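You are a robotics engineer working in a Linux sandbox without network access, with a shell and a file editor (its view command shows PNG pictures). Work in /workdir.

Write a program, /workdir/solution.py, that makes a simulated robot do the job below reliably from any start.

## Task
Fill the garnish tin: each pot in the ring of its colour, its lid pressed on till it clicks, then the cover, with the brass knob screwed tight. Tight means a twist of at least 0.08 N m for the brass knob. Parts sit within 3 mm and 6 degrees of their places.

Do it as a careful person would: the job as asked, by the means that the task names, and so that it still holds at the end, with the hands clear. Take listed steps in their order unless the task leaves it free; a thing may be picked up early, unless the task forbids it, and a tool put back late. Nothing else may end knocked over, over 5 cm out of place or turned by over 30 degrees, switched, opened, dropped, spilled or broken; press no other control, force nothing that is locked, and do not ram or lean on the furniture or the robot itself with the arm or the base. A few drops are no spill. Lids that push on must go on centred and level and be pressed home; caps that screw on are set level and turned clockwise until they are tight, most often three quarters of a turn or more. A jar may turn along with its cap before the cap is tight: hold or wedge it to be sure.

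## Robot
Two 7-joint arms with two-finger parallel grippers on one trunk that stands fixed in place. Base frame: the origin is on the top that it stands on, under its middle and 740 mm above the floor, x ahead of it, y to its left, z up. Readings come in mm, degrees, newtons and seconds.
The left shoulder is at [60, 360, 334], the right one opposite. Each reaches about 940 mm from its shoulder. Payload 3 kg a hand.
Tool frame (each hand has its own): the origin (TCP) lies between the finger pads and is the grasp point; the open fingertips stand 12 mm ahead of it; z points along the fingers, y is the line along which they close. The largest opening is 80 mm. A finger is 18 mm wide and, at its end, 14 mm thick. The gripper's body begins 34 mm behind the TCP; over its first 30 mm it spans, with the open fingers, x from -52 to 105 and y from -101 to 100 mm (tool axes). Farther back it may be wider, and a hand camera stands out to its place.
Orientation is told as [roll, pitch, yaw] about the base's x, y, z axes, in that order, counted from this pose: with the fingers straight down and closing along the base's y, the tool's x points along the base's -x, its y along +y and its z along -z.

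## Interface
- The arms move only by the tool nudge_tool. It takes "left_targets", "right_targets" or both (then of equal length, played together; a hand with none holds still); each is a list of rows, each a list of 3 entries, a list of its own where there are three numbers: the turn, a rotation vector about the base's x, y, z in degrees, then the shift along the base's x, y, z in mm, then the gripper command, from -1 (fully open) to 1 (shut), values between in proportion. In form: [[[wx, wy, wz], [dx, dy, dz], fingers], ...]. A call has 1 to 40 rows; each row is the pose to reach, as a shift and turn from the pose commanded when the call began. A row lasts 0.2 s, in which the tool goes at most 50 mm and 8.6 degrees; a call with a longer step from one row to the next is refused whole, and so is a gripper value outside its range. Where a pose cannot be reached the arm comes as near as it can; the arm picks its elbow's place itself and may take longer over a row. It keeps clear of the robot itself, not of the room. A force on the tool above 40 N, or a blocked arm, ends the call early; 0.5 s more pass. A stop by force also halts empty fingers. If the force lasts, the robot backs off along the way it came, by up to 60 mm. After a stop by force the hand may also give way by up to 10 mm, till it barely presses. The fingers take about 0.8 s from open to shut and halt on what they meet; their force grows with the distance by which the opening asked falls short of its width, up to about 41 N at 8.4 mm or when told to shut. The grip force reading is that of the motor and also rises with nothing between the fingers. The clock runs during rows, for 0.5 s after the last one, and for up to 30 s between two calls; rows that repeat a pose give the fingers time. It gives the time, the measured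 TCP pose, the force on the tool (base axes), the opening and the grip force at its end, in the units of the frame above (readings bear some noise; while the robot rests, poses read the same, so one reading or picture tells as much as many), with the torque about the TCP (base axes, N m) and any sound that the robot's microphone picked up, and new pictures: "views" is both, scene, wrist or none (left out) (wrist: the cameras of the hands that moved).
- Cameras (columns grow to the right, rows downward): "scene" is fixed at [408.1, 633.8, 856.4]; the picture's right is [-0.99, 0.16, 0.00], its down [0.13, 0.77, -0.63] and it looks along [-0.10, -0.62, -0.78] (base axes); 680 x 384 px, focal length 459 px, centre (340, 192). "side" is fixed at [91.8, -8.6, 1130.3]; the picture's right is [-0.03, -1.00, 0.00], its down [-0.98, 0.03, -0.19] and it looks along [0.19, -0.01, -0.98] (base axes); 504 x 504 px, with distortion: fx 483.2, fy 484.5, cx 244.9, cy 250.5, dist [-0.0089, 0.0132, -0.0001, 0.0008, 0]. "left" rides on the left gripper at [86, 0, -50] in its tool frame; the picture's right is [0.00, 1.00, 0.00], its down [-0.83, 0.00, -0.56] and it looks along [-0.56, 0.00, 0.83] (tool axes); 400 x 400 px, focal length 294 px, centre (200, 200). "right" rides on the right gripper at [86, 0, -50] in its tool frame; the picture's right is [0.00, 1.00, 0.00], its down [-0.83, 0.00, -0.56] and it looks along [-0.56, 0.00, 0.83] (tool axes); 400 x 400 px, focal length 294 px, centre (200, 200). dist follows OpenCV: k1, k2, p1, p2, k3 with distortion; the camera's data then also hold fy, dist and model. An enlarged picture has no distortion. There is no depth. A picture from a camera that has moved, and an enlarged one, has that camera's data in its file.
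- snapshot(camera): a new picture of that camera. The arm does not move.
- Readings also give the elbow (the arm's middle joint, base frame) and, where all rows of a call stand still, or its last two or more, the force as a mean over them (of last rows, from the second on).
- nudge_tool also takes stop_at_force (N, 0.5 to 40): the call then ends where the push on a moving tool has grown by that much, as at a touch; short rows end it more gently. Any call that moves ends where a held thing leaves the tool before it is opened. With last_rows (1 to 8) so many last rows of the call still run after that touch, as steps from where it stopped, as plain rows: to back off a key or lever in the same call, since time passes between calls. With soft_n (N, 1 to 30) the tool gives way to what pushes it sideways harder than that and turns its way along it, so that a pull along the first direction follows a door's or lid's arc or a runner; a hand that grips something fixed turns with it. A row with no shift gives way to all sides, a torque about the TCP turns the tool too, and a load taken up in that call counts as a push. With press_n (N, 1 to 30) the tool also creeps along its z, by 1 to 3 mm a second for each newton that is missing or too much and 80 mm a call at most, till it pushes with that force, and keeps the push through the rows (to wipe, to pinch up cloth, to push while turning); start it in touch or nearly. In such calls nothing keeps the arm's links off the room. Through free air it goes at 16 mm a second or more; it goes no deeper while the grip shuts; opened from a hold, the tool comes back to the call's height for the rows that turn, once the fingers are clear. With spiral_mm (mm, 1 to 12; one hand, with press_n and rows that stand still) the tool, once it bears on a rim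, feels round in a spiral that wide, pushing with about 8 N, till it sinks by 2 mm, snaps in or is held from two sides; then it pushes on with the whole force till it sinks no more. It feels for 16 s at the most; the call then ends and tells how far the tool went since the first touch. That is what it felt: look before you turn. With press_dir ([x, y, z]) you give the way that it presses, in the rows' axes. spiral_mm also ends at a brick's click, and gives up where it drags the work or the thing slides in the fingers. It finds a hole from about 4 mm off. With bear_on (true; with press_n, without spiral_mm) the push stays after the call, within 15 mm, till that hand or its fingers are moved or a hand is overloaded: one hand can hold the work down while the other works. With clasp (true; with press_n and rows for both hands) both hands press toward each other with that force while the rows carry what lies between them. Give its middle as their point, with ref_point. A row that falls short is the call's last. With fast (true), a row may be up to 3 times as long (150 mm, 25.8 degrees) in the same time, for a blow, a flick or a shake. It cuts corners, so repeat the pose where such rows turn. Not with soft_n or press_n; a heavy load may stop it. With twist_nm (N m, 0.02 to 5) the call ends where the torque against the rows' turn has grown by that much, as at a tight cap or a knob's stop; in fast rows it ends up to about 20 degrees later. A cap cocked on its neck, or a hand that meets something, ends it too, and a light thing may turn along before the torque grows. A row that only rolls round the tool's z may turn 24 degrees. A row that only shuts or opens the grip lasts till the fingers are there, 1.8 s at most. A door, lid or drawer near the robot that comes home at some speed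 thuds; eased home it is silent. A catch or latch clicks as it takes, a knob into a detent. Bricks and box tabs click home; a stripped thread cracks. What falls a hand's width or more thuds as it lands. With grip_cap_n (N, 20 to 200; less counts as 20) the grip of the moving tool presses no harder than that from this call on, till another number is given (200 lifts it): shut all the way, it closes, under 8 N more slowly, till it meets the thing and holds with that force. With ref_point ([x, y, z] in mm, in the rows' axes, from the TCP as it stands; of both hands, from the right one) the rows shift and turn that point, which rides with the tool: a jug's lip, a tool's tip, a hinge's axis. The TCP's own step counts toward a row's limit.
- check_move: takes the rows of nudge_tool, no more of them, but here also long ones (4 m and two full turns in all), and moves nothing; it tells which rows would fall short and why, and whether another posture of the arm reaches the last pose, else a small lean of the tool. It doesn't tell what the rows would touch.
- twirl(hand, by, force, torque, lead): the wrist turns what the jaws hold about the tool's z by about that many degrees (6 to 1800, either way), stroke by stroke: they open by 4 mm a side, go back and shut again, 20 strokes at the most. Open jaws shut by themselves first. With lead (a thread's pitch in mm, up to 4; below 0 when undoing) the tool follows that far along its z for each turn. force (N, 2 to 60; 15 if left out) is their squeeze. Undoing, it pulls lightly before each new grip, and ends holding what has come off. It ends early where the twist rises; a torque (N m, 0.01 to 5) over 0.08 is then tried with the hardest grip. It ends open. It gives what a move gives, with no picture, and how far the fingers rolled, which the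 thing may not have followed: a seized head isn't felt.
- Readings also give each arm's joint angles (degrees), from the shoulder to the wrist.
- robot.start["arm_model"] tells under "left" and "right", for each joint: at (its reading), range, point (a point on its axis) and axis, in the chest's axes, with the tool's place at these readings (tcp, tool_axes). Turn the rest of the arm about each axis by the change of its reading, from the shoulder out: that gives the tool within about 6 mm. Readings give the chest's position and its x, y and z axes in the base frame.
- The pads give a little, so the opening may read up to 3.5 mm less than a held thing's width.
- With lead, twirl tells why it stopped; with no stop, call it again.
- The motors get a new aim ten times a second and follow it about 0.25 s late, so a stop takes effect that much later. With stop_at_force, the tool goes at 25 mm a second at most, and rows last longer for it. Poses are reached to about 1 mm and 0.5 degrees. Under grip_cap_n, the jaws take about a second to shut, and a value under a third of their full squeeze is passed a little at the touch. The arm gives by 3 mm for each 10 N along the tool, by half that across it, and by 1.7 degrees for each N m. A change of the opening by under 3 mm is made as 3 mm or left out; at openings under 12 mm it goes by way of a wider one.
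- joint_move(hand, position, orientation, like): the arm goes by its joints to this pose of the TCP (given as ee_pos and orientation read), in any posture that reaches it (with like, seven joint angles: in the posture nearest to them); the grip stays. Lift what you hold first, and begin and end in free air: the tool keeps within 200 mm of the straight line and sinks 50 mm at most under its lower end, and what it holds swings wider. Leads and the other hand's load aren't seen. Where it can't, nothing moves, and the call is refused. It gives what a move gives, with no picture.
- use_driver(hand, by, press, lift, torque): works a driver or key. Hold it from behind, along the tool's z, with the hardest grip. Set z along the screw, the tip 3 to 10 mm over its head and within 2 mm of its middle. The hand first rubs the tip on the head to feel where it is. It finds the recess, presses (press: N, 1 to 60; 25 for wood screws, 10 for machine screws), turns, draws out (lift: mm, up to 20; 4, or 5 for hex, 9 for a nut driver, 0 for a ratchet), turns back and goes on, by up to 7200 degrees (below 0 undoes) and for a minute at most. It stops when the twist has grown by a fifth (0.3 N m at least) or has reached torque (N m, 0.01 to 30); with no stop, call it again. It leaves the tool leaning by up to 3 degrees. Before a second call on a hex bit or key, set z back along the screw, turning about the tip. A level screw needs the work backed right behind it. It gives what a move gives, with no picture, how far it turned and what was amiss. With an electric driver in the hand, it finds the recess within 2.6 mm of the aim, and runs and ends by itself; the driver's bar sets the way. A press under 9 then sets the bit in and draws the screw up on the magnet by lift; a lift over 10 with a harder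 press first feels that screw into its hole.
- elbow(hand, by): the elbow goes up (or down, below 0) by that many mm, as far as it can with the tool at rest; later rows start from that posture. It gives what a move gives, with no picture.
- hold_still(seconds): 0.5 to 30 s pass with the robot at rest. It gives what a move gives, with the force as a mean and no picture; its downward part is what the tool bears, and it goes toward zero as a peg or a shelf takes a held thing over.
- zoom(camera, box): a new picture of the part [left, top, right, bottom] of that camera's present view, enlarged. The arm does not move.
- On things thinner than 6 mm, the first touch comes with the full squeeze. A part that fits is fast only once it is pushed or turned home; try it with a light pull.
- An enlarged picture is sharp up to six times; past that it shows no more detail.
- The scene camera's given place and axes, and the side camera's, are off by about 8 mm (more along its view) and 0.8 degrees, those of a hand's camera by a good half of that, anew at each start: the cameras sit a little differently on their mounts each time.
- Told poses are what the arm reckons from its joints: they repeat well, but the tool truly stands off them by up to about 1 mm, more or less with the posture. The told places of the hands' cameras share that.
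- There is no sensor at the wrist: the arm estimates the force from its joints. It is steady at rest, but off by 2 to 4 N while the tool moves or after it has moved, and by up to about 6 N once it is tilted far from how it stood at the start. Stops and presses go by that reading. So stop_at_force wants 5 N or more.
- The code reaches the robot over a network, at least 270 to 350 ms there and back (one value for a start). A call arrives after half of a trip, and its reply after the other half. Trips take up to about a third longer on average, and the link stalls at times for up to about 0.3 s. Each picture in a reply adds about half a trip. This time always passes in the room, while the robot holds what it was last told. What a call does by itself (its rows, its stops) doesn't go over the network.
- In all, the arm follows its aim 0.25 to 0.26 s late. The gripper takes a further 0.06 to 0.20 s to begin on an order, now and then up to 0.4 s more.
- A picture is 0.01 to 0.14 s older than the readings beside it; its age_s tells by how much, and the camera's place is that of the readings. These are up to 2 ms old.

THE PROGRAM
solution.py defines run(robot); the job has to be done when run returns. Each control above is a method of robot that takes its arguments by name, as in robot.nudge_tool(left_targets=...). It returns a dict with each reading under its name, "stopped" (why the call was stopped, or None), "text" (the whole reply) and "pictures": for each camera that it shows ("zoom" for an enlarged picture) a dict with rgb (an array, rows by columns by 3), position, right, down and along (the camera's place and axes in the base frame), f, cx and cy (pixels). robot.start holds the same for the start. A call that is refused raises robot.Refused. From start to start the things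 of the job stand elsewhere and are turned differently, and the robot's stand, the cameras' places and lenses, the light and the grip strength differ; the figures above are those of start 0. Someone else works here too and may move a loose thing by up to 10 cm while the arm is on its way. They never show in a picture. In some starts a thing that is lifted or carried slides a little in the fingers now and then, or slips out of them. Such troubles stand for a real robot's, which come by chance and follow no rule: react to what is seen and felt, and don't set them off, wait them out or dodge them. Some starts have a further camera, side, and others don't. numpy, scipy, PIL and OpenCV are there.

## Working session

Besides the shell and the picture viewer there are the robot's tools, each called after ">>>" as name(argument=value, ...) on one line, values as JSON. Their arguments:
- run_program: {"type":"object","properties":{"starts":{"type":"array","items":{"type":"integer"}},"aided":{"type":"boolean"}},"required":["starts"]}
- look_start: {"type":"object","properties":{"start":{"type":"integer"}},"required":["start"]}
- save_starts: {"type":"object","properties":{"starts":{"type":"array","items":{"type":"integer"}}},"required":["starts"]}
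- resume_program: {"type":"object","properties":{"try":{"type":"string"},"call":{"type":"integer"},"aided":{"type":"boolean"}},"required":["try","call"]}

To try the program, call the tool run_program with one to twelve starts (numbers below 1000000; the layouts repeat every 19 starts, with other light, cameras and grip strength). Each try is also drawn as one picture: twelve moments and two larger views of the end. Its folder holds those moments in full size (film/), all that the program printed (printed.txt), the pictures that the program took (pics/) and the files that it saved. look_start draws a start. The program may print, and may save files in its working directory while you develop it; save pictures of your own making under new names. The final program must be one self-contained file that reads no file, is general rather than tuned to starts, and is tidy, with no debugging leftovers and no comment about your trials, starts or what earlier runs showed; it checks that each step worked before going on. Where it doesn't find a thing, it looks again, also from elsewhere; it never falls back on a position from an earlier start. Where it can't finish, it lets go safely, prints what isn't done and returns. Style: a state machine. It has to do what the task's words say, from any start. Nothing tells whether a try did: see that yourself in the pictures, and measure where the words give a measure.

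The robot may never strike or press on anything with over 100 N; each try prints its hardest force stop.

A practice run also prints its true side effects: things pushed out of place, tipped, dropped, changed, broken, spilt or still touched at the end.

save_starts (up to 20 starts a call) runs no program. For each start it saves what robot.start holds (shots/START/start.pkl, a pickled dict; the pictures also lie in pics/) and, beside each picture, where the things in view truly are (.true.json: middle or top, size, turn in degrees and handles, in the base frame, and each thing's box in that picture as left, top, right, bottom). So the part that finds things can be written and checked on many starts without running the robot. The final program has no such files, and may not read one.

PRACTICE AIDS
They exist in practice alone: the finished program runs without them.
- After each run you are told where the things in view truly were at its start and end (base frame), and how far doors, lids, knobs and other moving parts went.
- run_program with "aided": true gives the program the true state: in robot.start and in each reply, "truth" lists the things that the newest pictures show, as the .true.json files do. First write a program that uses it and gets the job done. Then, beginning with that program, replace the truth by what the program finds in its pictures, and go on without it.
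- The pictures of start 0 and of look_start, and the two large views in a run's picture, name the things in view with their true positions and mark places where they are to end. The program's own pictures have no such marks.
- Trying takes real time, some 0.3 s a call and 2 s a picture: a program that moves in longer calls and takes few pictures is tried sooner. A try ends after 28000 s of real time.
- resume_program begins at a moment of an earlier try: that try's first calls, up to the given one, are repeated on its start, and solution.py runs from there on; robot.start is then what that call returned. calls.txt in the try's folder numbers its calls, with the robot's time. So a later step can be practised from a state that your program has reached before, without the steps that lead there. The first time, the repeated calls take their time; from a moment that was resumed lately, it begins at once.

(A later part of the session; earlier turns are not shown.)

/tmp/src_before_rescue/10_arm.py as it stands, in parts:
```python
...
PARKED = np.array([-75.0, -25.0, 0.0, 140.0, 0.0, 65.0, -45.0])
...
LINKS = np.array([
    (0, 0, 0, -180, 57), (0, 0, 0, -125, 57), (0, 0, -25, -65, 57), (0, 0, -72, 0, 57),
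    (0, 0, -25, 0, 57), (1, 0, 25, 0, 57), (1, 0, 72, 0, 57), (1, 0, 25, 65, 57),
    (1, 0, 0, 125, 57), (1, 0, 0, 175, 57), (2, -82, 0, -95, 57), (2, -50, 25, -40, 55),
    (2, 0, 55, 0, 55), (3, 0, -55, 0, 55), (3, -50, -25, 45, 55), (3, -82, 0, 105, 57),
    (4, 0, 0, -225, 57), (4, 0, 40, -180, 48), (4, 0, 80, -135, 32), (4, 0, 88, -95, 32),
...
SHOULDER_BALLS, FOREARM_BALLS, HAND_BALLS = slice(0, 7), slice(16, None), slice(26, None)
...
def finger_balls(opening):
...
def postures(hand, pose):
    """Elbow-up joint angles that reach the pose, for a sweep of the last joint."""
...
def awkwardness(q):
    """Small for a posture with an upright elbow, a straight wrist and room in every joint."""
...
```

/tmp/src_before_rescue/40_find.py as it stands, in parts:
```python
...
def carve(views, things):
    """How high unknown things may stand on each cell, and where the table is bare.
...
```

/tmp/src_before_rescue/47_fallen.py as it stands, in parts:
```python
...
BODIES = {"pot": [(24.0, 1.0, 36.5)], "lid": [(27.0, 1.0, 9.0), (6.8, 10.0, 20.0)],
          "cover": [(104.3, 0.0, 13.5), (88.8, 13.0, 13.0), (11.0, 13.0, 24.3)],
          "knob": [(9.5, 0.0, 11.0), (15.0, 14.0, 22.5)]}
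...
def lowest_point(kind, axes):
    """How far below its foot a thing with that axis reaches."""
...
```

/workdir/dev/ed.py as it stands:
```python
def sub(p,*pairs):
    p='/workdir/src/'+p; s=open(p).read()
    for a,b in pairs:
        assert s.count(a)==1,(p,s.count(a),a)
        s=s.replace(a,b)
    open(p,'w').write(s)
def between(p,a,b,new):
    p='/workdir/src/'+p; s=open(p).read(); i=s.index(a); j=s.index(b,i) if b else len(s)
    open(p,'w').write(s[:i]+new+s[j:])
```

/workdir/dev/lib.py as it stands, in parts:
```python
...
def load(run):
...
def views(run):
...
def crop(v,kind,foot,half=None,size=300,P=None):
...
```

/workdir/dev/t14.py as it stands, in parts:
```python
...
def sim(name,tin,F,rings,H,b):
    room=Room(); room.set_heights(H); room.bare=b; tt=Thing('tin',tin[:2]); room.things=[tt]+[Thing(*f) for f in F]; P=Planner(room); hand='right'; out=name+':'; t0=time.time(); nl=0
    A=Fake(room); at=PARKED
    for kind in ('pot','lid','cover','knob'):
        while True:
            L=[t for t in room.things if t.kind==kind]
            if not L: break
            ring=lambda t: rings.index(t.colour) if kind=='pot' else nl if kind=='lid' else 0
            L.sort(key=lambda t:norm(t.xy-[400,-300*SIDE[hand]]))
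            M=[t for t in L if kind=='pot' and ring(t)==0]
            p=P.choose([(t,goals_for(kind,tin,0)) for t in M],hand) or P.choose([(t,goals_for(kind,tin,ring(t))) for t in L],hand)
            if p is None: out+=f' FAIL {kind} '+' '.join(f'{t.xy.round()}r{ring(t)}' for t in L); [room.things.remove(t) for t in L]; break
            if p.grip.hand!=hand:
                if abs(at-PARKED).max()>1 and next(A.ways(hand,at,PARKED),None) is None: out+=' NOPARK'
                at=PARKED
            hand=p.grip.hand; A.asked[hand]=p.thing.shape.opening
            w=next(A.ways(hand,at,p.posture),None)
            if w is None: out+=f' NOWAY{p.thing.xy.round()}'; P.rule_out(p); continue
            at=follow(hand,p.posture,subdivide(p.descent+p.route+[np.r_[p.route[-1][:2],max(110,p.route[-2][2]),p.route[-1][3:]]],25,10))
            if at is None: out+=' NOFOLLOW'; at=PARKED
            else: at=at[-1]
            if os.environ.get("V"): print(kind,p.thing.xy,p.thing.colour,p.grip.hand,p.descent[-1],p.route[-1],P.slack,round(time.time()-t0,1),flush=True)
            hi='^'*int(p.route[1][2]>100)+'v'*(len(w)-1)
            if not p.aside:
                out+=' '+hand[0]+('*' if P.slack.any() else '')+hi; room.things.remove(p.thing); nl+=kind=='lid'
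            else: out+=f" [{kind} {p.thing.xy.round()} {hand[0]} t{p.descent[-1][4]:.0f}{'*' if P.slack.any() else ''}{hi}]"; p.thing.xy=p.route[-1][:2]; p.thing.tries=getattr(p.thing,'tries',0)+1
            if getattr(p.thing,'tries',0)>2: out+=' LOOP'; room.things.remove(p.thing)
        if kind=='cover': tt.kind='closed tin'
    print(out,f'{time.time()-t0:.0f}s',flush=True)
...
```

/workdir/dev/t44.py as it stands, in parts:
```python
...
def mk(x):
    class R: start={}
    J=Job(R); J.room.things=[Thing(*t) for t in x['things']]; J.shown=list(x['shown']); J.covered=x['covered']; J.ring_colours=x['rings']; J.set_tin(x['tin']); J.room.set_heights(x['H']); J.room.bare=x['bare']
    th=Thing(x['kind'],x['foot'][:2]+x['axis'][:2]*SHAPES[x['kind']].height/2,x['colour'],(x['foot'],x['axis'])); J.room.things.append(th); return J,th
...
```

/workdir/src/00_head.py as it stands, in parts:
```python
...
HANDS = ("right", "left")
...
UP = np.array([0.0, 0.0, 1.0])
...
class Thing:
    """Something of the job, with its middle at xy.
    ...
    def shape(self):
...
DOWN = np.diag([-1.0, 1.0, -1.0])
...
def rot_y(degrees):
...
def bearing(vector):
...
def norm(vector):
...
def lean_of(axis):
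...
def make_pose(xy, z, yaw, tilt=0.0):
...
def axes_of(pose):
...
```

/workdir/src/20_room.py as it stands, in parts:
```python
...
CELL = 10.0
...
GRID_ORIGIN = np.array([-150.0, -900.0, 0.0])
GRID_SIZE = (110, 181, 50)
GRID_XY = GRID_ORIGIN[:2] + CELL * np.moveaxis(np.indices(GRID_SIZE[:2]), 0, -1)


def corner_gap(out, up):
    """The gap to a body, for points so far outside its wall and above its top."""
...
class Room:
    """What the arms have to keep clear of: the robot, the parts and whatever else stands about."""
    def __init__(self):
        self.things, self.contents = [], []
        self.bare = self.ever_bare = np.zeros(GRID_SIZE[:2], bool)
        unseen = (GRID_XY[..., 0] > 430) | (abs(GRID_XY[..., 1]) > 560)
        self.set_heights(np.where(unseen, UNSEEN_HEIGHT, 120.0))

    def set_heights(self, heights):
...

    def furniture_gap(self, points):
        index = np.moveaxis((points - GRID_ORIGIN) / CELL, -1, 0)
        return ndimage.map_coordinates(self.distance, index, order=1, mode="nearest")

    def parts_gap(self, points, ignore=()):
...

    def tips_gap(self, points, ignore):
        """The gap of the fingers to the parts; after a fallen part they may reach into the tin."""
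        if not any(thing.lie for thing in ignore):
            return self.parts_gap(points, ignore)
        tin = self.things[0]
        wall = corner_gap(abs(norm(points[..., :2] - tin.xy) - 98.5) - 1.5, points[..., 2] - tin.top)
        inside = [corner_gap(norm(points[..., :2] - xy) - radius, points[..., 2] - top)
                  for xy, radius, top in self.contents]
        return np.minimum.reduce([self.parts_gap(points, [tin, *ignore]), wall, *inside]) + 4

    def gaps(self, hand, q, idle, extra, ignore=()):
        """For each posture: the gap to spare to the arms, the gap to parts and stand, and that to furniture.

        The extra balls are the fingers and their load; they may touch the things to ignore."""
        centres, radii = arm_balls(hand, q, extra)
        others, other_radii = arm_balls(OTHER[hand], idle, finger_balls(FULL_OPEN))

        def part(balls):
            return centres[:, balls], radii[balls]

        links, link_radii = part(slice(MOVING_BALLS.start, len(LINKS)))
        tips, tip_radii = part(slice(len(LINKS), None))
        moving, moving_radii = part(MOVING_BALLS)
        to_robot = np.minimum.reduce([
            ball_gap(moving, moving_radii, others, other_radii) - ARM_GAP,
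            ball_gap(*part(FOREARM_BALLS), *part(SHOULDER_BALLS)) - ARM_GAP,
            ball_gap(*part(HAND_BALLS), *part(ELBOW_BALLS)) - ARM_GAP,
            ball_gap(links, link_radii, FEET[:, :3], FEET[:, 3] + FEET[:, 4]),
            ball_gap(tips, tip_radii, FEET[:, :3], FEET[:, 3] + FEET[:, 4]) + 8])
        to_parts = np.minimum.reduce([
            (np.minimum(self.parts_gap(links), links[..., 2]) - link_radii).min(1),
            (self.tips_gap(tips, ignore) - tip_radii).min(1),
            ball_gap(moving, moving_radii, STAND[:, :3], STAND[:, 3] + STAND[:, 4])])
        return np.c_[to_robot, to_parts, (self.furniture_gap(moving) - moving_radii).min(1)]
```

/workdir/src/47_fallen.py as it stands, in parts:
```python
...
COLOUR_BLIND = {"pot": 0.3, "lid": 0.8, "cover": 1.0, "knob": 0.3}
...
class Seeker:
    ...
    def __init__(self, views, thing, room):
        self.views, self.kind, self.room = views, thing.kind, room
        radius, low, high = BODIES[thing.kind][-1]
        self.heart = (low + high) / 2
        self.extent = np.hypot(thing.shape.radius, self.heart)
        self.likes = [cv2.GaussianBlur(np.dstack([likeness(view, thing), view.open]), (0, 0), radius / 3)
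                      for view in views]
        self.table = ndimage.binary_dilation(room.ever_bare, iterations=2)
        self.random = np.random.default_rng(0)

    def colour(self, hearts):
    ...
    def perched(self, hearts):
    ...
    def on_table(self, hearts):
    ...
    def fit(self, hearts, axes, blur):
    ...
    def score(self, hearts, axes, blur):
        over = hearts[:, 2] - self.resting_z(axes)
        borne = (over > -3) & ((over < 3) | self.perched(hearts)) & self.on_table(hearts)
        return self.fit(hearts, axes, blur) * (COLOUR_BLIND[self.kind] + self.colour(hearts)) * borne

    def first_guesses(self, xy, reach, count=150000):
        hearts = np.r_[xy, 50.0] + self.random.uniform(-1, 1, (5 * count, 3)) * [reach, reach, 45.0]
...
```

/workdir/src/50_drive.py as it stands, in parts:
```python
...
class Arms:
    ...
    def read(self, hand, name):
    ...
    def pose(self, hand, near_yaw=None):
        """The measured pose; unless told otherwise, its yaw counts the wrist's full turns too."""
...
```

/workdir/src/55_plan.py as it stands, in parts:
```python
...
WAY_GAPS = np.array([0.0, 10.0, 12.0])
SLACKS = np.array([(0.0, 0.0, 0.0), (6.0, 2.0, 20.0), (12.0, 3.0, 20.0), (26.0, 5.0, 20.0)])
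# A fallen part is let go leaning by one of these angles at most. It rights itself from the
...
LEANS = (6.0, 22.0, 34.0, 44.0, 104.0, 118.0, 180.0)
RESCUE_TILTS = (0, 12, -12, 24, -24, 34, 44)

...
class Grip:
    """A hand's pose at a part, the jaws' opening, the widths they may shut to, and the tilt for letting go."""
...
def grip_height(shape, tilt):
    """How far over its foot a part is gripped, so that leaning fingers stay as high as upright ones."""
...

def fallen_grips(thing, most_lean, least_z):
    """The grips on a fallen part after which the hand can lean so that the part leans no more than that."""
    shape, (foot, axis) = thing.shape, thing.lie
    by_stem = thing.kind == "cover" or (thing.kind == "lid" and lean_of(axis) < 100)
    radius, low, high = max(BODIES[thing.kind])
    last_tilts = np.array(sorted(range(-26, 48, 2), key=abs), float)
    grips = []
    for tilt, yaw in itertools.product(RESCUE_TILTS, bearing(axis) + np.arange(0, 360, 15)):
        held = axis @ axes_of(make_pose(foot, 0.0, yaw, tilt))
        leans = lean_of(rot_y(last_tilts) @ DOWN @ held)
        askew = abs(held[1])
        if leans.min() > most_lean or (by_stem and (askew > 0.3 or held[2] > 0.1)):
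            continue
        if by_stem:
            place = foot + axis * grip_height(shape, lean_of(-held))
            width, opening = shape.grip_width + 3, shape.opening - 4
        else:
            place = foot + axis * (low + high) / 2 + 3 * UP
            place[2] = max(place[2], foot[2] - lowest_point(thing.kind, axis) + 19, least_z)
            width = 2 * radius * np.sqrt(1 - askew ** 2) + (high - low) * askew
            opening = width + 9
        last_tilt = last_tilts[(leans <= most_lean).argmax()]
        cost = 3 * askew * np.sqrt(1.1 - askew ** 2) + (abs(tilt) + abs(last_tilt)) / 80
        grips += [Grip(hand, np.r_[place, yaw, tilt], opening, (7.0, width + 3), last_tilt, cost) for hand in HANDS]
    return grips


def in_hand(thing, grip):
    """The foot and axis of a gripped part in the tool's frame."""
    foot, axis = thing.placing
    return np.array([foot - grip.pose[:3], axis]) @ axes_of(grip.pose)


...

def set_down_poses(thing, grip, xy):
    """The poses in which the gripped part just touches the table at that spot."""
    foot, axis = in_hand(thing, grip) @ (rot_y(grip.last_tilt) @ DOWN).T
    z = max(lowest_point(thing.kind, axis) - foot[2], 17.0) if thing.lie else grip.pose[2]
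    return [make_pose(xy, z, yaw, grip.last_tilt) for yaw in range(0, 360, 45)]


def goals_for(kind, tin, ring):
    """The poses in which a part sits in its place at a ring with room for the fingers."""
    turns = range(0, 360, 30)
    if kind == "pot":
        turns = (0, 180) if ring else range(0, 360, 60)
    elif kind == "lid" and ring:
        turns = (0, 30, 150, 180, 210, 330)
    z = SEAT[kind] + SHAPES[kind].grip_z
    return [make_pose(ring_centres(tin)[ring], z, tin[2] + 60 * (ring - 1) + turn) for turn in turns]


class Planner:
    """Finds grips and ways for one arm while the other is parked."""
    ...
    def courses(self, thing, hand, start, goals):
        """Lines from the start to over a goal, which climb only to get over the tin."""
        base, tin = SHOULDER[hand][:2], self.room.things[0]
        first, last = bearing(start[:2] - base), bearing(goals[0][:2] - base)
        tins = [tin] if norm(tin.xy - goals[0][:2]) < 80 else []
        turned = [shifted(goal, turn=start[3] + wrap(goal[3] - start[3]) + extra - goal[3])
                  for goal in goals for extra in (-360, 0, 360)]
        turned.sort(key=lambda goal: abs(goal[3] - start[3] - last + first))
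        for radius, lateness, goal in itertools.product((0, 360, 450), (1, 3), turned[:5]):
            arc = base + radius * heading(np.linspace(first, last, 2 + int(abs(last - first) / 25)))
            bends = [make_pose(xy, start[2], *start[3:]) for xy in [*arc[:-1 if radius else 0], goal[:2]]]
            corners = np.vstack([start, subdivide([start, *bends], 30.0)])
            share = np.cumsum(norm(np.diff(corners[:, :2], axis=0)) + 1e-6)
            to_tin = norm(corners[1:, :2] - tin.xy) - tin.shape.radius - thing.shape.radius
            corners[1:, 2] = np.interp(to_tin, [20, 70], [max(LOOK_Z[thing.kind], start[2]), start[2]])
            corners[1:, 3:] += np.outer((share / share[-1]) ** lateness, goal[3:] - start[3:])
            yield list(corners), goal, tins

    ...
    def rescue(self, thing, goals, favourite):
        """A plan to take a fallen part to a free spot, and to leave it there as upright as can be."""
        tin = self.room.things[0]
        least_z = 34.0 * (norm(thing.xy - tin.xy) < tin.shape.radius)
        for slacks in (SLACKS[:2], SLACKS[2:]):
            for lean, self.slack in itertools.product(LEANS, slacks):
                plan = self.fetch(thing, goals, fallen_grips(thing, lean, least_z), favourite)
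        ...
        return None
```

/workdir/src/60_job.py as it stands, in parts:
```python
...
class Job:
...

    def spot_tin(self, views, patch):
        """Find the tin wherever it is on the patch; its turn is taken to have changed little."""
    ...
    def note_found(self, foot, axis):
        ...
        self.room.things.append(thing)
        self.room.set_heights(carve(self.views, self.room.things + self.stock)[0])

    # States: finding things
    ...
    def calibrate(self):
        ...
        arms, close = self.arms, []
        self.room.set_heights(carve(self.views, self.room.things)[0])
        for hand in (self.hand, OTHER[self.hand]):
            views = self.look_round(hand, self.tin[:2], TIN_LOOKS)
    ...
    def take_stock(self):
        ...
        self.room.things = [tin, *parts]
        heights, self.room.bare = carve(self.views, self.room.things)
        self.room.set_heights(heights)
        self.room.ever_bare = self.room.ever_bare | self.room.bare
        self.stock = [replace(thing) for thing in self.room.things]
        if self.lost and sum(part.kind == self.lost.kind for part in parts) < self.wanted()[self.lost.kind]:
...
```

```bash
cd /workdir; tail -n +1150 runs/024_start12/log.txt | sed -n '32,43p;70,83p;111,119p' | grep -v "truth new\|view" | cut -c1-250; for s in 3 8 ; do grep -B7 "TROUBLE the fingers did not get hold of the \(lid\|pot\)" runs/024_start$s/log.txt | grep -v "truth new\|view" | cut -c1-250; done; cat > /tmp/a.py <<'E'
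exec(open('/workdir/dev/lib.py').read())
L=open('/workdir/runs/024_start12/log.txt').read().split('\n')[1149:1296]
idx=[int(l.split()[2]) for l in L if len(l.split())>2 and l.split()[1]=='view']; V=views('024_start12'); ims=[]
for i in idx[:6]+idx[-8:-2]:
    v=V[i]['mk'](); ims.append(crop(v,'lid',np.array([407,110,36.]),half=70,size=230,P=np.array([[407,110,50.]])))
cv2.imwrite('/workdir/view/a.png',np.vstack([np.hstack(ims[:6]),np.hstack(ims[6:])]))
E
OMP_NUM_THREADS=1 python3 /tmp/a.py
```

```text
GRASP [1485s]
    748 nudge l  t1701 [413.9 104.8  89.6  -6.1  11.9] F [ 0. -1.  3.] Mz -0.07 op 25.7 q [ 36  13  -1 142  10  36  20]  
    749 nudge l  t1702 [414.7 105.6  90.8  -5.8  12.2] F [-1.  0.  2.] Mz -0.08 op 25.7 q [ 36  13  -1 142  10  36  20]  
    750 nudge l {'stop_at_force': 8} t1705 [414.9 105.2  67.3  -5.8  12.2] F [-2. -1.  3.] Mz -0.14 op 25.7 q [ 36  17  -1 141  11  33  19]  ['stopped in row 7 (left hand): TOUCH']
    751 nudge l {'stop_at_force': 8} t1706 [415.3 105.   66.9  -5.8  12.2] F [-2.  0.  4.] Mz -0.09 op 25.7 q [ 35  17  -1 141  11  33  19]  ['stopped in row 3 (left hand): TOUCH']
    752 nudge l {'grip_cap_n': 200} t1708 [415.7 104.8  68.2  -5.8  12.2] F [-0.  2.  7.] Mz 0.02 op 0.0 q [ 35  17  -1 141  11  33  19]  
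    753 nudge l  t1711 [415.7 104.6  68.5  -5.8  12.2] F [-2.  0.  3.] Mz 0.03 op 25.7 q [ 35  17  -1 141  11  34  19]  
    754 nudge l  t1712 [413.8 105.9 123.1  -5.8  12. ] F [-1. -1.  1.] Mz 0.0 op 26.1 q [ 36   8  -1 142   9  41  21]  
TROUBLE the fingers did not get hold of the lid
    773 nudge l  t1763 [ 412.9  102.6   89.3 -192.3   -0.1] F [-2. -0.  2.] Mz 0.03 op 25.7 q [  31   11    4  149   -2   20 -155]  
    774 nudge l  t1764 [ 413.6  102.9   89.  -192.8   -0.5] F [-2. -1.  2.] Mz 0.05 op 25.7 q [  31   11    4  149   -2   21 -155]  
    775 nudge l {'stop_at_force': 8} t1766 [ 413.3  102.6   72.  -192.3    0.2] F [-2. -0.  2.] Mz -0.05 op 25.7 q [  32   14    4  149   -4   17 -153]  ['stopped in row 6 (left hand): TOUCH']
    776 nudge l {'stop_at_force': 8} t1768 [ 413.5  102.4   67.3 -192.3    0.2] F [-2. -2.  4.] Mz -0.02 op 25.7 q [  32   15    4  149   -4   17 -153]  ['stopped in row 4 (left hand): TOUCH']
    777 nudge l {'stop_at_force': 8} t1769 [ 413.4  102.5   66.9 -192.3    0.2] F [-2.  0.  5.] Mz -0.02 op 25.7 q [  32   15    4  149   -4   17 -153]  ['stopped in row 3 (left hand): TOUCH']
    778 nudge l  t1771 [ 413.4  102.6   67.1 -192.3    0.2] F [-2.  0.  3.] Mz -0.03 op 25.7 q [  31   15    4  149   -4   16 -153]  
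    779 nudge l {'grip_cap_n': 200} t1773 [ 414.   102.4   68.5 -192.3    0.2] F [-0. -0.  4.] Mz -0.02 op 0.0 q [  31   15    4  149   -4   17 -153]  
    780 nudge l  t1775 [ 413.7  102.6   67.6 -192.3    0.2] F [-2. -2.  2.] Mz 0.0 op 25.7 q [  31   15    4  149   -4   16 -153]  
    781 nudge l  t1777 [ 412.4  103.2  123.6 -192.3    0.3] F [-1.  0.  1.] Mz -0.03 op 26.1 q [  30    5    6  150   -2   25 -155]  
TROUBLE the fingers did not get hold of the lid
    801 nudge l  t1828 [414.6 104.6  87.9  -8.9  -0.2] F [-2. -0.  2.] Mz -0.19 op 26.4 q [ 36  11   0 149  -1  20  28]  
    802 nudge l  t1829 [413.3 104.9  88.8  -8.9   0.2] F [-2. -1.  1.] Mz -0.16 op 26.4 q [ 35  11   1 149   0  20  27]  
    803 nudge l {'stop_at_force': 8} t1832 [413.8 104.1  68.1  -8.9  -0.2] F [-1. -1.  3.] Mz -0.19 op 26.4 q [ 36  15   0 149  -1  17  28]  ['stopped in row 7 (left hand): TOUCH']
    804 nudge l {'stop_at_force': 8} t1833 [413.8 104.1  68.   -8.9  -0.1] F [-2. -2.  4.] Mz -0.09 op 26.4 q [ 36  15   0 149  -1  17  28]  ['stopped in row 3 (left hand): TOUCH']
    805 nudge l  t1834 [413.8 104.2  68.2  -8.9  -0.2] F [-2. -2.  3.] Mz -0.09 op 26.4 q [ 36  14   0 149  -1  17  28]  
    806 nudge l {'grip_cap_n': 200} t1836 [414.5 103.5  69.6  -8.9  -0.3] F [-1. -2.  5.] Mz -0.08 op 0.0 q [ 36  14   0 149  -1  17  28]  
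    807 nudge l  t1839 [414.3 103.6  69.5  -8.9  -0.1] F [-3. -1.  2.] Mz -0.07 op 26.1 q [ 36  14   0 149  -1  17  28]  
    808 nudge l  t1840 [413.8 104.9 121.8  -8.9  -0.2] F [-3. -1.  1.] Mz -0.08 op 26.1 q [ 35   5   1 150  -1  25  28]  
TROUBLE the fingers did not get hold of the lid
    473 nudge l {'stop_at_force': 8} t1027 [548.8 -14.1  47.4  -0.2 -12.3] F [-1. -0. -2.] Mz 0.13 op 56.9 q [ 45  36  -8 118 -12  18  50]  ['stops so far: 1, the hardest at 40 N', 'stopped in row 10 (left hand): the force on the tool passed its limi
    474 nudge l {'stop_at_force': 8} t1028 [547.6 -13.1  40.3  -0.1 -12.3] F [-2. -2. -3.] Mz 0.2 op 56.9 q [ 45  36  -7 118 -12  16  50]  ['stops so far: 1, the hardest at 40 N', 'stopped in row 4 (left hand): TOUCH']
    475 nudge l {'stop_at_force': 8} t1030 [550.3 -13.9  33.1   0.  -11.8] F [-0. -2. -2.] Mz 0.19 op 56.9 q [ 44  38  -7 117 -11  17  50]  ['stops so far: 1, the hardest at 40 N', 'stopped in row 4 (left hand): TOUCH']
    476 nudge l {'stop_at_force': 8} t1031 [549.6 -14.4  30.5  -0.5 -11.9] F [-1. -2. -0.] Mz 0.12 op 56.9 q [ 44  38  -7 117 -11  16  50]  ['stops so far: 1, the hardest at 40 N']
    477 nudge l {'grip_cap_n': 200} t1034 [549.5 -14.1  30.2  -0.4 -11.9] F [ 0. -1. -3.] Mz 0.03 op 0.0 q [ 44  38  -7 117 -11  16  50]  ['stops so far: 1, the hardest at 40 N']
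    478 nudge l  t1036 [549.5 -14.1  30.1  -0.4 -11.9] F [-0. -1. -3.] Mz 0.05 op 57.4 q [ 44  38  -7 117 -11  16  50]  ['stops so far: 1, the hardest at 40 N']
    479 nudge l  t1038 [525.4   5.1 116.4  -0.4 -11.9] F [ 0. -0. -2.] Mz -0.04 op 57.4 q [ 45  23  -7 126 -12  22  49]  ['stops so far: 1, the hardest at 40 N']
TROUBLE the fingers did not get hold of the pot
    769 nudge r  t1704 [319.   80.4  67.  120.7  33.8] F [-0. -1. -0.] Mz 0.04 op 25.9 q [ 76  31  -9 119 -27  56 -33]  ['hardest press of base, trunk or arm so far: 103 N', 'stops so far: 7']
    770 nudge r  t1705 [318.7  79.4 133.2 120.7  33.7] F [-3. -1. -1.] Mz 0.0 op 25.9 q [ 76  22  -8 120 -27  62 -36]  ['hardest press of base, trunk or arm so far: 103 N', 'stops so far: 7']
TROUBLE the fingers did not get hold of the lid
```

View /workdir/view/a.png

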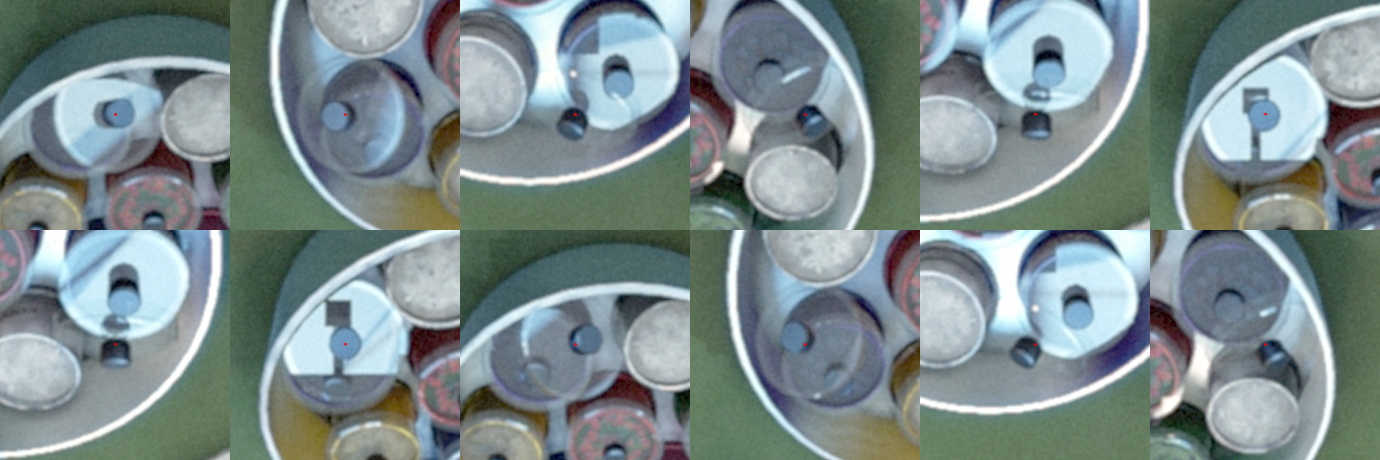

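```bash
cd /workdir; export OMP_NUM_THREADS=1; cp -r src /tmp/src_024; python3 - <<'E'
exec(open('dev/ed.py').read())
sub('20_room.py',
("GRID_XY = GRID_ORIGIN[:2] + CELL * np.moveaxis(np.indices(GRID_SIZE[:2]), 0, -1)\n",
"""GRID_XY = GRID_ORIGIN[:2] + CELL * np.moveaxis(np.indices(GRID_SIZE[:2]), 0, -1)
# The window sill, which no downward look shows: how far it juts from the wall, and between what heights.
SILL_DEPTH, SILL_LOW, SILL_HIGH = 45.0, 240.0, 290.0
"""),
("""        self.things, self.contents = [], []
        self.bare = self.ever_bare = np.zeros(GRID_SIZE[:2], bool)
""","""        self.things, self.contents = [], []
        self.bare = self.ever_bare = np.zeros(GRID_SIZE[:2], bool)
        self.wall = 1000.0
"""),
("    def furniture_gap(self, points):","""    def set_bare(self, bare):
        \"\"\"Note where the table is bare; the wall stands at its far edge.\"\"\"
        self.bare, self.ever_bare = bare, self.ever_bare | bare
        far = np.where(self.ever_bare, GRID_XY[..., 0], 0.0).max(0)
        self.wall = np.median(far[far > np.percentile(far, 75) - 80])

    def wall_gap(self, points):
        out = self.wall - points[..., 0]
        past = np.maximum(SILL_LOW - points[..., 2], points[..., 2] - SILL_HIGH)
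        return np.minimum(out, corner_gap(out - SILL_DEPTH, past))

    def furniture_gap(self, points):"""),
("""        tin = self.things[0]
        wall = corner_gap(abs(norm(points[..., :2] - tin.xy) - 98.5) - 1.5, points[..., 2] - tin.top)
        inside = [corner_gap(norm(points[..., :2] - xy) - radius, points[..., 2] - top)
                  for xy, radius, top in self.contents]
        return np.minimum.reduce([self.parts_gap(points, [tin, *ignore]), wall, *inside]) + 4
""","""        return self.solid_gap(points, ignore) + 4
"""),
("    def tips_gap(self, points, ignore):","""    def solid_gap(self, points, ignore=()):
        \"\"\"The gap to the parts, with the tin taken as hollow.\"\"\"
        tin = self.things[0]
        side = corner_gap(abs(norm(points[..., :2] - tin.xy) - 98.5) - 1.5, points[..., 2] - tin.top)
        inside = [corner_gap(norm(points[..., :2] - xy) - radius, points[..., 2] - top)
                  for xy, radius, top in self.contents]
        return np.minimum.reduce([self.parts_gap(points, [tin, *ignore]), side, *inside])

    def tips_gap(self, points, ignore):"""),
("""            (self.tips_gap(tips, ignore) - tip_radii).min(1),
""","""            (self.tips_gap(tips, ignore) - tip_radii).min(1),
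            (self.wall_gap(moving) - moving_radii).min(1),
"""),
("the gap to parts and stand, and that to furniture","that to parts, stand and wall, and that to furniture"))
sub('60_job.py',
("""        heights, self.room.bare = carve(self.views, self.room.things)
        self.room.set_heights(heights)
        self.room.ever_bare = self.room.ever_bare | self.room.bare
""","""        self.map_room(self.room.things)
"""),
("        self.room.set_heights(carve(self.views, self.room.things)[0])\n        for hand","        self.map_room(self.room.things)\n        for hand"),
("        self.room.set_heights(carve(self.views, self.room.things + self.stock)[0])\n","        self.map_room(self.room.things + self.stock)\n"),
("    def spot_tin(self, views, patch):","""    def map_room(self, things):
        heights, bare = carve(self.views, things)
        self.room.set_heights(heights)
        self.room.set_bare(bare)

    def spot_tin(self, views, patch):"""))
E
sed -i 's/room.bare=b;/room.set_bare(b);/' dev/t14.py; sed -i "s/J.room.bare=x\['bare'\]/J.room.set_bare(x['bare'])/" dev/t44.py
cat > /tmp/a.py <<'E'
exec(open('/workdir/dev/lib.py').read())
out=[]
for f in sorted(glob.glob('/workdir/runs/0[12][0-9]_start*/world*.pkl')):
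    try: tin,F,rings,H,b=pickle.load(open(f,'rb'))
    except Exception: continue
    r=Room(); r.set_bare(b); out.append(r.wall)
print(np.unique(out,return_counts=True))
W=pickle.load(open('/workdir/dev/worlds.pkl','rb')); print(list(W))
# newest world for each layout
N={}
for f in sorted(glob.glob('/workdir/runs/0[12][0-9]_start*/world*.pkl'),key=lambda f:(f.split('/')[-2],-int(re.findall(r'world(\d+)',f)[0]))):
    n=int(re.findall(r'start(\d+)',f)[0]); w=pickle.load(open(f,'rb'))
    if len(w[1])==16 and int(f.split('/')[-2][:3])>=18: N[n%19]=w
print(sorted(N))
for n,w in W.items(): N.setdefault(int(n[5:])%19,w)
pickle.dump({f'start{k}':N[k] for k in sorted(N)},open('/workdir/dev/worlds2.pkl','wb')); print(len(N))
E
python3 /tmp/a.py
```

```text
(array([770., 775., 780.]), array([116,   1,  35]))
['start13', 'start19', 'start20', 'start21', 'start22', 'start23', 'start24', 'start25', 'start26', 'start27', 'start28', 'start29', 'start30', 'start31', 'start33', 'start34', 'start35', 'start36', 'start37']
[0, 1, 2, 3, 4, 5, 6, 7, 8, 9, 10, 11, 12, 13, 14, 15, 16, 17, 18]
19
```

```bash
cd /workdir; export OMP_NUM_THREADS=1; python3 - <<'E'
exec(open('dev/ed.py').read())
between('55_plan.py',"SLACKS = ","RESCUE_TILTS",'''SLACKS = np.array([(0.0, 0.0, 0.0), (6.0, 2.0, 4.0), (12.0, 3.0, 4.0), (26.0, 4.0, 4.0)])
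# A fallen part is let go leaning by one of these angles at most. It rights itself from those
# under 90; from the larger ones an upturned part falls onto its side, to be turned further next time.
LEANS = {"pot": (22, 34, 44, 104, 118, 180), "lid": (12, 30, 48, 62, 148, 180),
         "cover": (6, 22, 44), "knob": (14, 24, 104, 118, 180)}
''')
between('55_plan.py',"def fallen_grips","def in_hand",'''def fallen_grips(thing, most_lean, least_z):
    """The grips on a fallen part after which the hand can lean so that the part leans no more than that."""
    shape, (foot, axis) = thing.shape, thing.lie
    by_stem = thing.kind == "cover" or (thing.kind == "lid" and lean_of(axis) < 100)
    radius, low, high = max(BODIES[thing.kind])
    last_tilts = np.array(sorted(range(-26, 74, 2), key=abs), float)
    grips = []
    for tilt, yaw in itertools.product(RESCUE_TILTS, bearing(axis) + np.arange(0, 360, 15)):
        held = axis @ axes_of(make_pose(foot, 0.0, yaw, tilt))
        leans = lean_of(rot_y(last_tilts) @ DOWN @ held)
        askew = abs(held[1])
        if leans.min() > most_lean or (by_stem and (askew > 0.16 or held[2] > 0.1)):
            continue
        if by_stem:
            place = foot + axis * (grip_height(shape, lean_of(-held)) + 12 * askew)
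            width, opening = shape.grip_width + 3, shape.release + 1
        else:
            place = foot + axis * (low + high) / 2 + 3 * UP
            place[2] = max(place[2], foot[2] - lowest_point(thing.kind, axis) + 19, least_z)
            width = 2 * radius * np.sqrt(1 - askew ** 2) + (high - low) * askew
            opening = width + 9
        last_tilt = last_tilts[(leans <= most_lean).argmax()]
        cost = 3 * askew * np.sqrt(1.1 - askew ** 2) + (abs(tilt) + abs(last_tilt)) / 80
        grips += [Grip(hand, np.r_[place, yaw, tilt], opening, (7.0, width + 3), last_tilt, cost) for hand in HANDS]
    return grips


''')
between('55_plan.py',"def set_down_poses","def goals_for",'''def set_down_poses(thing, grip, xy):
    """The poses in which the gripped part touches the table at that spot, or the hand nearly does."""
    z = grip.pose[2]
    if thing.lie:
        upward = (rot_y(grip.last_tilt) @ DOWN)[2]
        foot, axis = in_hand(thing, grip) @ (rot_y(grip.last_tilt) @ DOWN).T
        hand = LINKS[HAND_BALLS, 4] - LINKS[HAND_BALLS, 1:4] @ upward
        z = max(lowest_point(thing.kind, axis) - foot[2], 17.0, hand.max() + 6)
    return [make_pose(xy, z, yaw, grip.last_tilt) for yaw in range(0, 360, 45)]


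''')
sub('55_plan.py',("(1, 3), turned[:5]):","(1, 3), turned[:5 if tins else 8]):"),
("itertools.product(LEANS, slacks)","itertools.product(LEANS[thing.kind], slacks)"))
sub('47_fallen.py',
("        self.table = ndimage.binary_dilation(room.ever_bare, iterations=2)\n","        self.girth = min(radius, (high - low) / 2)\n        self.table = ndimage.binary_erosion(room.ever_bare)\n"),
("""        borne = (over > -3) & ((over < 3) | self.perched(hearts)) & self.on_table(hearts)
        return self.fit(hearts, axes, blur) * (COLOUR_BLIND[self.kind] + self.colour(hearts)) * borne
""","""        borne = (over > -3) & ((over < 3) | self.perched(hearts)) & self.on_table(hearts)
        apart = self.room.solid_gap(hearts) > self.girth - 4 - 2 * blur
        return self.fit(hearts, axes, blur) * (COLOUR_BLIND[self.kind] + self.colour(hearts)) * (borne & apart)
"""))
E
sed -i 's/worlds.pkl/worlds2.pkl/' dev/t14.py
(timeout 575 python3 dev/t14.py half0 > /tmp/h0.txt 2>&1 &) ; timeout 570 python3 dev/t14.py half1 > /tmp/h1.txt 2>&1; sleep 3; cat /tmp/h0.txt /tmp/h1.txt | sed -E 's/ [rl][v^]*\b//g; s/ +/ /g'
```

```text
start0: [pot [ 201. -329.] t-24vv] NOWAY[ 292. -340.] [pot [ 292. -340.] t-12vv] [pot [ 69. -227.] t54*v] [lid [221. 328.] t-12] [lid [ 245. -424.] t-24vv] 89s
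start1: [pot [ 192. -280.] t-12v] NOFOLLOW NOWAY[247. 328.] [lid [116. -46.] t-12v] [lid [155. 238.] t-12] [lid [247. 328.] t-12v] [lid [224. 452.] t34v] 46s
start3: [pot [ 45. -144.] t12v] [pot [ 609. -222.] t-12vv] [lid [190. 278.] t-12v] [lid [114. -60.] t-12v] [lid [187. 424.] t54*v] 33s
start5: [pot [ 267. -370.] t-12vv] [pot [ 223. -454.] t34v] [lid [ 215. -286.] t-12v] [lid [133. -51.] t-12] [lid [ 338. -496.] t12v] 11s
start7: [pot [ 218. -336.] t-12vv] [pot [ 289. -392.] t-12] [lid [179. 291.] t54v] NOWAY[ 1. -215.] [lid [ 1. -215.] t44*vv] 16s
start9: [pot [ 211. -335.] t-12vv]^ NOWAY[ 649. -274.] NOWAY[ 649. -274.] NOWAY[ 649. -274.] NOWAY[ 649. -274.] [pot [ 649. -274.] t-12*vv] 29s
start11: [pot [ 648. -286.] t-24vv] [lid [186. 250.] t-12v] [lid [ 265. -368.] t-12vv] 20s
start13: [lid [ 238. -307.] t-12v] [lid [211. 334.] t-12v] [lid [ 74. -76.] t-24v] [lid [ 70. 214.] t-24v] 11s
start15: [pot [ 233. -319.] t-12v] [lid [218. 272.] t-12v] [lid [122. 54.] t-12] [lid [ 48. 213.] t-24v] [lid [219. 384.] t44v] 19s
start17: [pot [ 165. -247.] t-12v] [pot [ 182. -393.] t-34*vv] [lid [220. 280.] t-12vv] [lid [130. 2.] t-12] [knob [ 195. -511.] t34v] 17s
```

```bash
cd /workdir; export OMP_NUM_THREADS=1; sleep 5; cat /tmp/h0.txt | tail -n +2 | cut -c1-300; (V=1 timeout 280 python3 dev/t14.py 2 > /tmp/h0.txt 2>&1 &) ; timeout 280 python3 dev/t14.py 4 6 8 10 12 14 16 18 > /tmp/h1.txt 2>&1; cat /tmp/h1.txt | sed -E 's/ [rl][v^]*\b//g; s/ +/ /g'; sleep 100; cat /tmp/h0.txt; python3 dev/t45.py 023_start59 020_start40; grep -A1 "^CHOOSE" runs/023_start59/log.txt | grep -v "^--" | paste - - | cut -c1-130 | head -12
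```

```text
pot [ 108.17 -474.88] red right [ 108.17 -474.88   32.33  300.     54.  ] [ 530.   -640.     32.33  405.     54.  ] [12.  3.  4.] 17.9
pot [ 530. -640.] red right [ 530. -640.   30.  120.    0.] [ 390.58 -226.12   34start2: [pot [ 108. -475.] r t54*v] rv rv r^v r [pot [ 344. -532.] r t-12] r NOFOLLOW [pot [ 303. -440.] l t-24vv] lv NOFOLLOW [pot [ 394. -444.] l t34v] lv rv r lv l [lid [  37. -158.] l t12v] lv [lid [ 256. -558.] r t12v] r [lid [ 219. -431.] r t34] r r r 425s
4   34.    -81.72    0.  ] [0. 0. 0.] 37.8
pot [ 390.56 -658.35] white right [ 390.56 -658.35   30.    300.      0.  ] [ 451.9  -250.54   34.    338.28    0.  ] [0. 0. 0.] 46.9
pot [ 343.65 -532.04] purple right [ 343.65 -532.04   31.61  135.    -12.  ] [ 390.   -570.     31.61  135.    -12.  ] [0. 0. 0.] 111.8
pot [ 390. -570.] purple right [ 390. -570.   30.  270.    0.] [ 442.39 -185.23   34.    398.28    0.  ] [0. 0. 0.] 120.7
CHOOSE [119s]	  plan red pot right grip [ 108. -475.   32.  300.   54.] hover [ 131. -530.] to [ 530. -640.   32.  405.   54.] asi
CHOOSE [167s]	  plan red pot right grip [ 531. -640.   30.   15.    0.] hover [ 531. -640.] to [ 391. -226.   34.  -22.    0.]  ri
CHOOSE [196s]	  plan yellow pot right grip [ 489. -518.   30.  105.    0.] hover [ 489. -518.] to [ 381. -161.   34.   98.    0.] 
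CHOOSE [234s]	  plan green pot right grip [ 610. -508.   30.   45.    0.] hover [ 599. -547.] to [ 400. -292.   34.  -82.    0.]  
CHOOSE [270s]	  plan white pot right grip [ 391. -658.   30.  300.    0.] hover [ 391. -658.] to [ 452. -250.   34.  338.    0.]  
CHOOSE [303s]	  plan purple pot right grip [ 344. -532.   32.  135.  -12.] hover [ 344. -532.] to [ 390. -570.   32.  135.  -12.] 
CHOOSE [373s]	  plan purple pot right grip [ 390. -571.   30.  120.    0.] hover [ 390. -571.] to [ 442. -185.   34.   38.    0.] 
CHOOSE [403s]	  plan blue pot left grip [ 303. -440.   33.  270.  -24.] hover [ 342. -429.] to [ 250. -150.   33.  360.  -24.] asi
CHOOSE [555s]	  plan blue pot left grip [ 250. -150.   30.  300.    0.] hover [ 250. -150.] to [ 329. -201.   34.  158.    0.]  ri
CHOOSE [579s]	  plan pink pot left grip [ 394. -444.   33.  120.   34.] hover [ 394. -444.] to [310. -90.  33.  90.  34.] aside ri
CHOOSE [757s]	  plan pink pot left grip [310. -90.  30. 270.   0.] hover [310. -90.] to [ 340. -268.   34.  218.    0.]  ring 4
CHOOSE [782s]	  plan  lid right grip [140.  44.  23. 180.   0.] hover [140.  44.] to [ 393. -227.   57.  129.    0.]  ring 0
```

View /workdir/view/a.png

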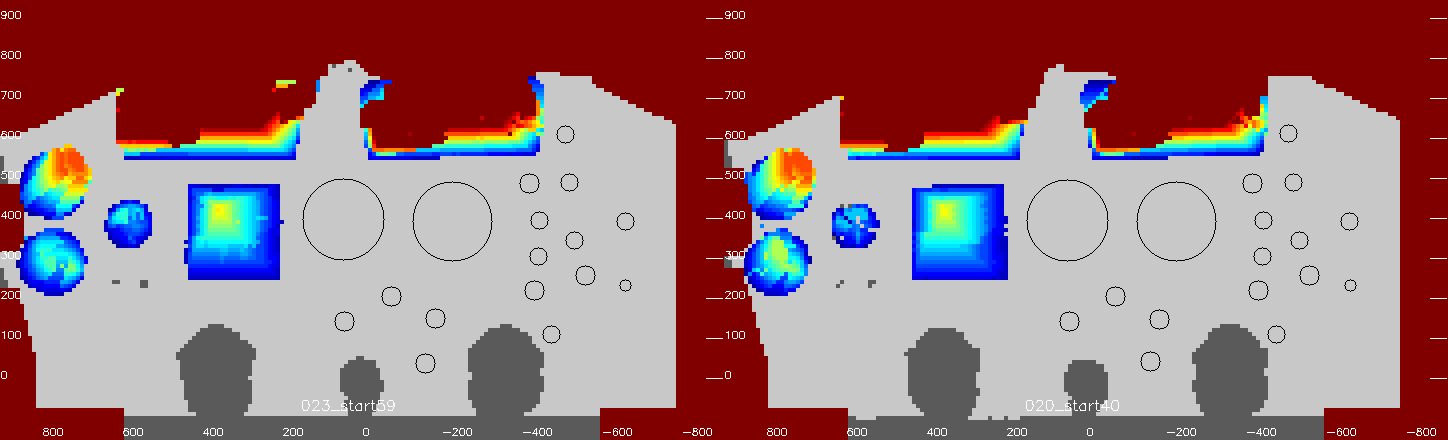

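```bash
cd /workdir; export OMP_NUM_THREADS=1; (timeout 200 python3 dev/t14.py 6 8 10 12 14 16 18 > /tmp/h1.txt 2>&1 &) ; V=1 timeout 200 python3 dev/t14.py 4 | cut -c1-170; cat /tmp/h1.txt | sed -E 's/ [rl][v^]*\b//g; s/ +/ /g'
```

```text
pot [229.98  63.57] red right [229.98  63.57  30.   120.     0.  ] [413.86 -28.55  34.   145.64   0.  ] [0. 0. 0.] 0.9
pot [ 438.69 -369.8 ] yellow right [ 438.69 -369.8    30.     30.      0.  ] [418.87  37.26  34.    85.64   0.  ] [0. 0. 0.] 17.0
pot [ 394.92 -193.23] pink left [ 394.92 -193.23   30.    120.      0.  ] [354.36 -57.11  34.   205.64   0.  ] [0. 0. 0.] 34.1
pot [ 251.91 -243.94] blue left [ 251.91 -243.94   30.    225.      0.  ] [359.37   8.7   34.   145.64   0.  ] [0. 0. 0.] 34.3
pot [ 622.24 -331.82] purple right [ 622.24 -331.82   30.    105.      0.  ] [473.36   0.01  34.    25.64   0.  ] [0. 0. 0.] 51.7
pot [ 387.7  -466.08] green right [ 387.7  -466.08   31.61  150.    -12.  ] [ 480.   -450.     31.61  135.    -12.  ] [0. 0. 0.] 193.6
start6: [pot [ 242. -335.] t-12v] [lid [220. 317.] t-12v] [lid [ 114. -215.] t-12v] [cover [416. 368.] t12] 7s
start8: [pot [ 272. -362.] t-12v] [lid [255. 397.] t24vv] [knob [349. -87.] t-12] 10s
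start10: [pot [ 227. -353.] t-12v] [pot [ 116. -231.] t-34v] [knob [ 216. -435.] t44v] 8s
start12: [pot [ 269. -374.] t-12] [lid [236. 330.] t-12v] [lid [123. 1.] t-12] [lid [192. 248.] t-12] [lid [104. 218.] t-24^] [lid [193. 474.] t34^v] [cover [417. 373.] t12v] [knob [ 660. -140.] t-24v] 74s
start14: [pot [ 93. -30.] t-34v] NOWAY[ 280. -373.] [pot [ 280. -373.] t-12vv] [lid [ 234. -276.] t-12] [lid [56. 95.] t-24v] [lid [150. 260.] t54*v] 24s
start16: [pot [ 219. -311.] t-12vv] [pot [ 146. -218.] t-12] [lid [ 83. -94.] t12v] [lid [214. 296.] t-12v] [lid [ 236. -401.] t-24vv] [lid [ 71. 225.] t-24*vv] 14s
start18: [pot [ 300. -382.] t-12] [lid [76. 86.] t-12v] [lid [ 407. -367.] t12] [lid [100. 223.] t-24vv] [lid [ 11. -178.] t34^v] 24s
```

```bash
cd /workdir; export OMP_NUM_THREADS=1; cat > /tmp/a.py <<'E'
exec(open('/workdir/dev/t14.py').read().split("def sim")[0])
tin,F,rings,H,b=W['start4']; room=Room(); room.set_heights(H); room.set_bare(b); room.things=[Thing('tin',tin[:2])]+[Thing(*f) for f in F]; P=Planner(room)
for ring in range(7):
  for g in goals_for('pot',tin,ring)[:2]:
    for hand in HANDS:
        for z in (34,110):
            p=g.copy(); p[2]=z; q=postures(hand,p)
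            if len(q):
                q=q[np.argsort(awkwardness(q))[:8]]; G=room.gaps(hand,q,PARKED,finger_balls(47.),room.things); print(ring,rings[ring],p.round(),hand[0],G.max(0).round(),end=' | ')
    print()
print(H[68:80,80:100].astype(int))
E
python3 /tmp/a.py | cut -c1-260;  python3 dev/t45.py 024_start4 019_start42
```

```text
0 red [414. -29.  34. -34.   0.] r [114.   4.  62.] | 0 red [414. -29. 110. -34.   0.] r [118.  80.  66.] | 0 red [414. -29.  34. -34.   0.] l [115.   4.  62.] | 0 red [414. -29. 110. -34.   0.] l [119.  80.  66.] | 
0 red [414. -29.  34.  26.   0.] r [113.   4.  68.] | 0 red [414. -29. 110.  26.   0.] r [118.  80.  73.] | 0 red [414. -29.  34.  26.   0.] l [116.   4.  68.] | 0 red [414. -29. 110.  26.   0.] l [119.  80.  73.] | 
1 purple [473.   0.  34.  26.   0.] r [116.   4.  17.] | 1 purple [473.   0. 110.  26.   0.] r [119.  80.  21.] | 1 purple [473.   0.  34.  26.   0.] l [116.   4.  17.] | 1 purple [473.   0. 110.  26.   0.] l [119.  80.  21.] | 
1 purple [473.   0.  34. 206.   0.] r [116.   4. -20.] | 1 purple [473.   0. 110. 206.   0.] r [119.  80. -17.] | 1 purple [473.   0.  34. 206.   0.] l [116.   4. -20.] | 1 purple [473.   0. 110. 206.   0.] l [119.  80. -17.] | 
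2 yellow [419.  37.  34.  86.   0.] r [112.   4.  29.] | 2 yellow [419.  37. 110.  86.   0.] r [113.  80.  29.] | 2 yellow [419.  37.  34.  86.   0.] l [116.   4.  29.] | 2 yellow [419.  37. 110.  86.   0.] l [112.  80.  29.] | 
2 yellow [419.  37.  34. 266.   0.] r [118.   4.  29.] | 2 yellow [419.  37. 110. 266.   0.] r [121.  80.  29.] | 2 yellow [419.  37.  34. 266.   0.] l [107.   4.  29.] | 2 yellow [419.  37. 110. 266.   0.] l [108.  80.  29.] | 
3 blue [359.   9.  34. 146.   0.] r [113.   4.  82.] | 3 blue [359.   9. 110. 146.   0.] r [117.  80.  88.] | 3 blue [359.   9.  34. 146.   0.] l [112.   4.  82.] | 3 blue [359.   9. 110. 146.   0.] l [117.  80.  88.] | 
3 blue [359.   9.  34. 326.   0.] r [114.   4. 121.] | 3 blue [359.   9. 110. 326.   0.] r [118.  80. 126.] | 3 blue [359.   9.  34. 326.   0.] l [112.   4. 121.] | 3 blue [359.   9. 110. 326.   0.] l [117.  80. 126.] | 
4 pink [354. -57.  34. 206.   0.] r [110.   4.  79.] | 4 pink [354. -57. 110. 206.   0.] r [116.  80.  85.] | 4 pink [354. -57.  34. 206.   0.] l [115.   4.  79.] | 4 pink [354. -57. 110. 206.   0.] l [118.  80.  85.] | 
4 pink [354. -57.  34. 386.   0.] r [110.   4. 129.] | 4 pink [354. -57. 110. 386.   0.] r [116.  80. 132.] | 4 pink [354. -57.  34. 386.   0.] l [115.   4. 129.] | 4 pink [354. -57. 110. 386.   0.] l [118.  80. 132.] | 
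5 green [409. -94.  34. 266.   0.] r [117.   4.  39.] | 5 green [409. -94. 110. 266.   0.] r [111.  80.  45.] | 5 green [409. -94.  34. 266.   0.] l [112.   4.  39.] | 5 green [409. -94. 110. 266.   0.] l [112.  80.  45.] | 
5 green [409. -94.  34. 446.   0.] r [107.   4.  39.] | 5 green [409. -94. 110. 446.   0.] r [109.  80.  45.] | 5 green [409. -94.  34. 446.   0.] l [117.   4.  39.] | 5 green [409. -94. 110. 446.   0.] l [119.  80.  45.] | 
6 white [468. -66.  34. 326.   0.] r [114.   4.  -3.] | 6 white [468. -66. 110. 326.   0.] r [118.  80.   3.] | 6 white [468. -66.  34. 326.   0.] l [118.   4.  -3.] | 6 white [468. -66. 110. 326.   0.] l [120.  80.   3.] | 
6 white [468. -66.  34. 506.   0.] r [114.   4.  -4.] | 6 white [468. -66. 110. 506.   0.] r [118.  80.   2.] | 6 white [468. -66.  34. 506.   0.] l [118.   4.  -4.] | 6 white [468. -66. 110. 506.   0.] l [120.  80.   2.] | 
[[  0   0   0   0   0   0   0   0   0   0   0   0   0   0   0   0   0   0   0   0]
 [  0   0   0   0   0   0   0   0 140   0   0   0   0   0   0   0   0   0   0   0]
 [ 20  20  20  20  20  20  20 240 250 250  60  60  60  40  40  40  40  40  40  40]
 [150 150 150 150 150 140 150 140 150 150 150 150 150 310 150 150 150 150 150  80]
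 [250 230 240 230 220 240 240 240 240 250 250 250 240 240 240 240 240 240 230 220]
 [310 310 310 310 310 300 310 310 310 310 310 310 310 310 310 300 310 310 310 300]
 [310 310 310 310 310 310 310 310 310 310 310 310 310 310 310 310 310 310 310 310]
 [310 310 310 310 310 310 310 310 310 310 310 310 310 310 310 310 310 310 310 310]
 [310 310 310 310 310 310 310 310 290 310 310 310 280 310 310 310 310 310 310 310]
 [310 310 310 310 310 310 310 310 310 310 310 310 310 310 310 310 310 310 310 310]
 [310 310 310 310 310 310 310 310 310 310 310 310 310 310 310 310 310 310 310 310]
 [310 310 310 310 310 310 310 310 310 310 310 310 310 310 310 310 310 310 310 310]]
```

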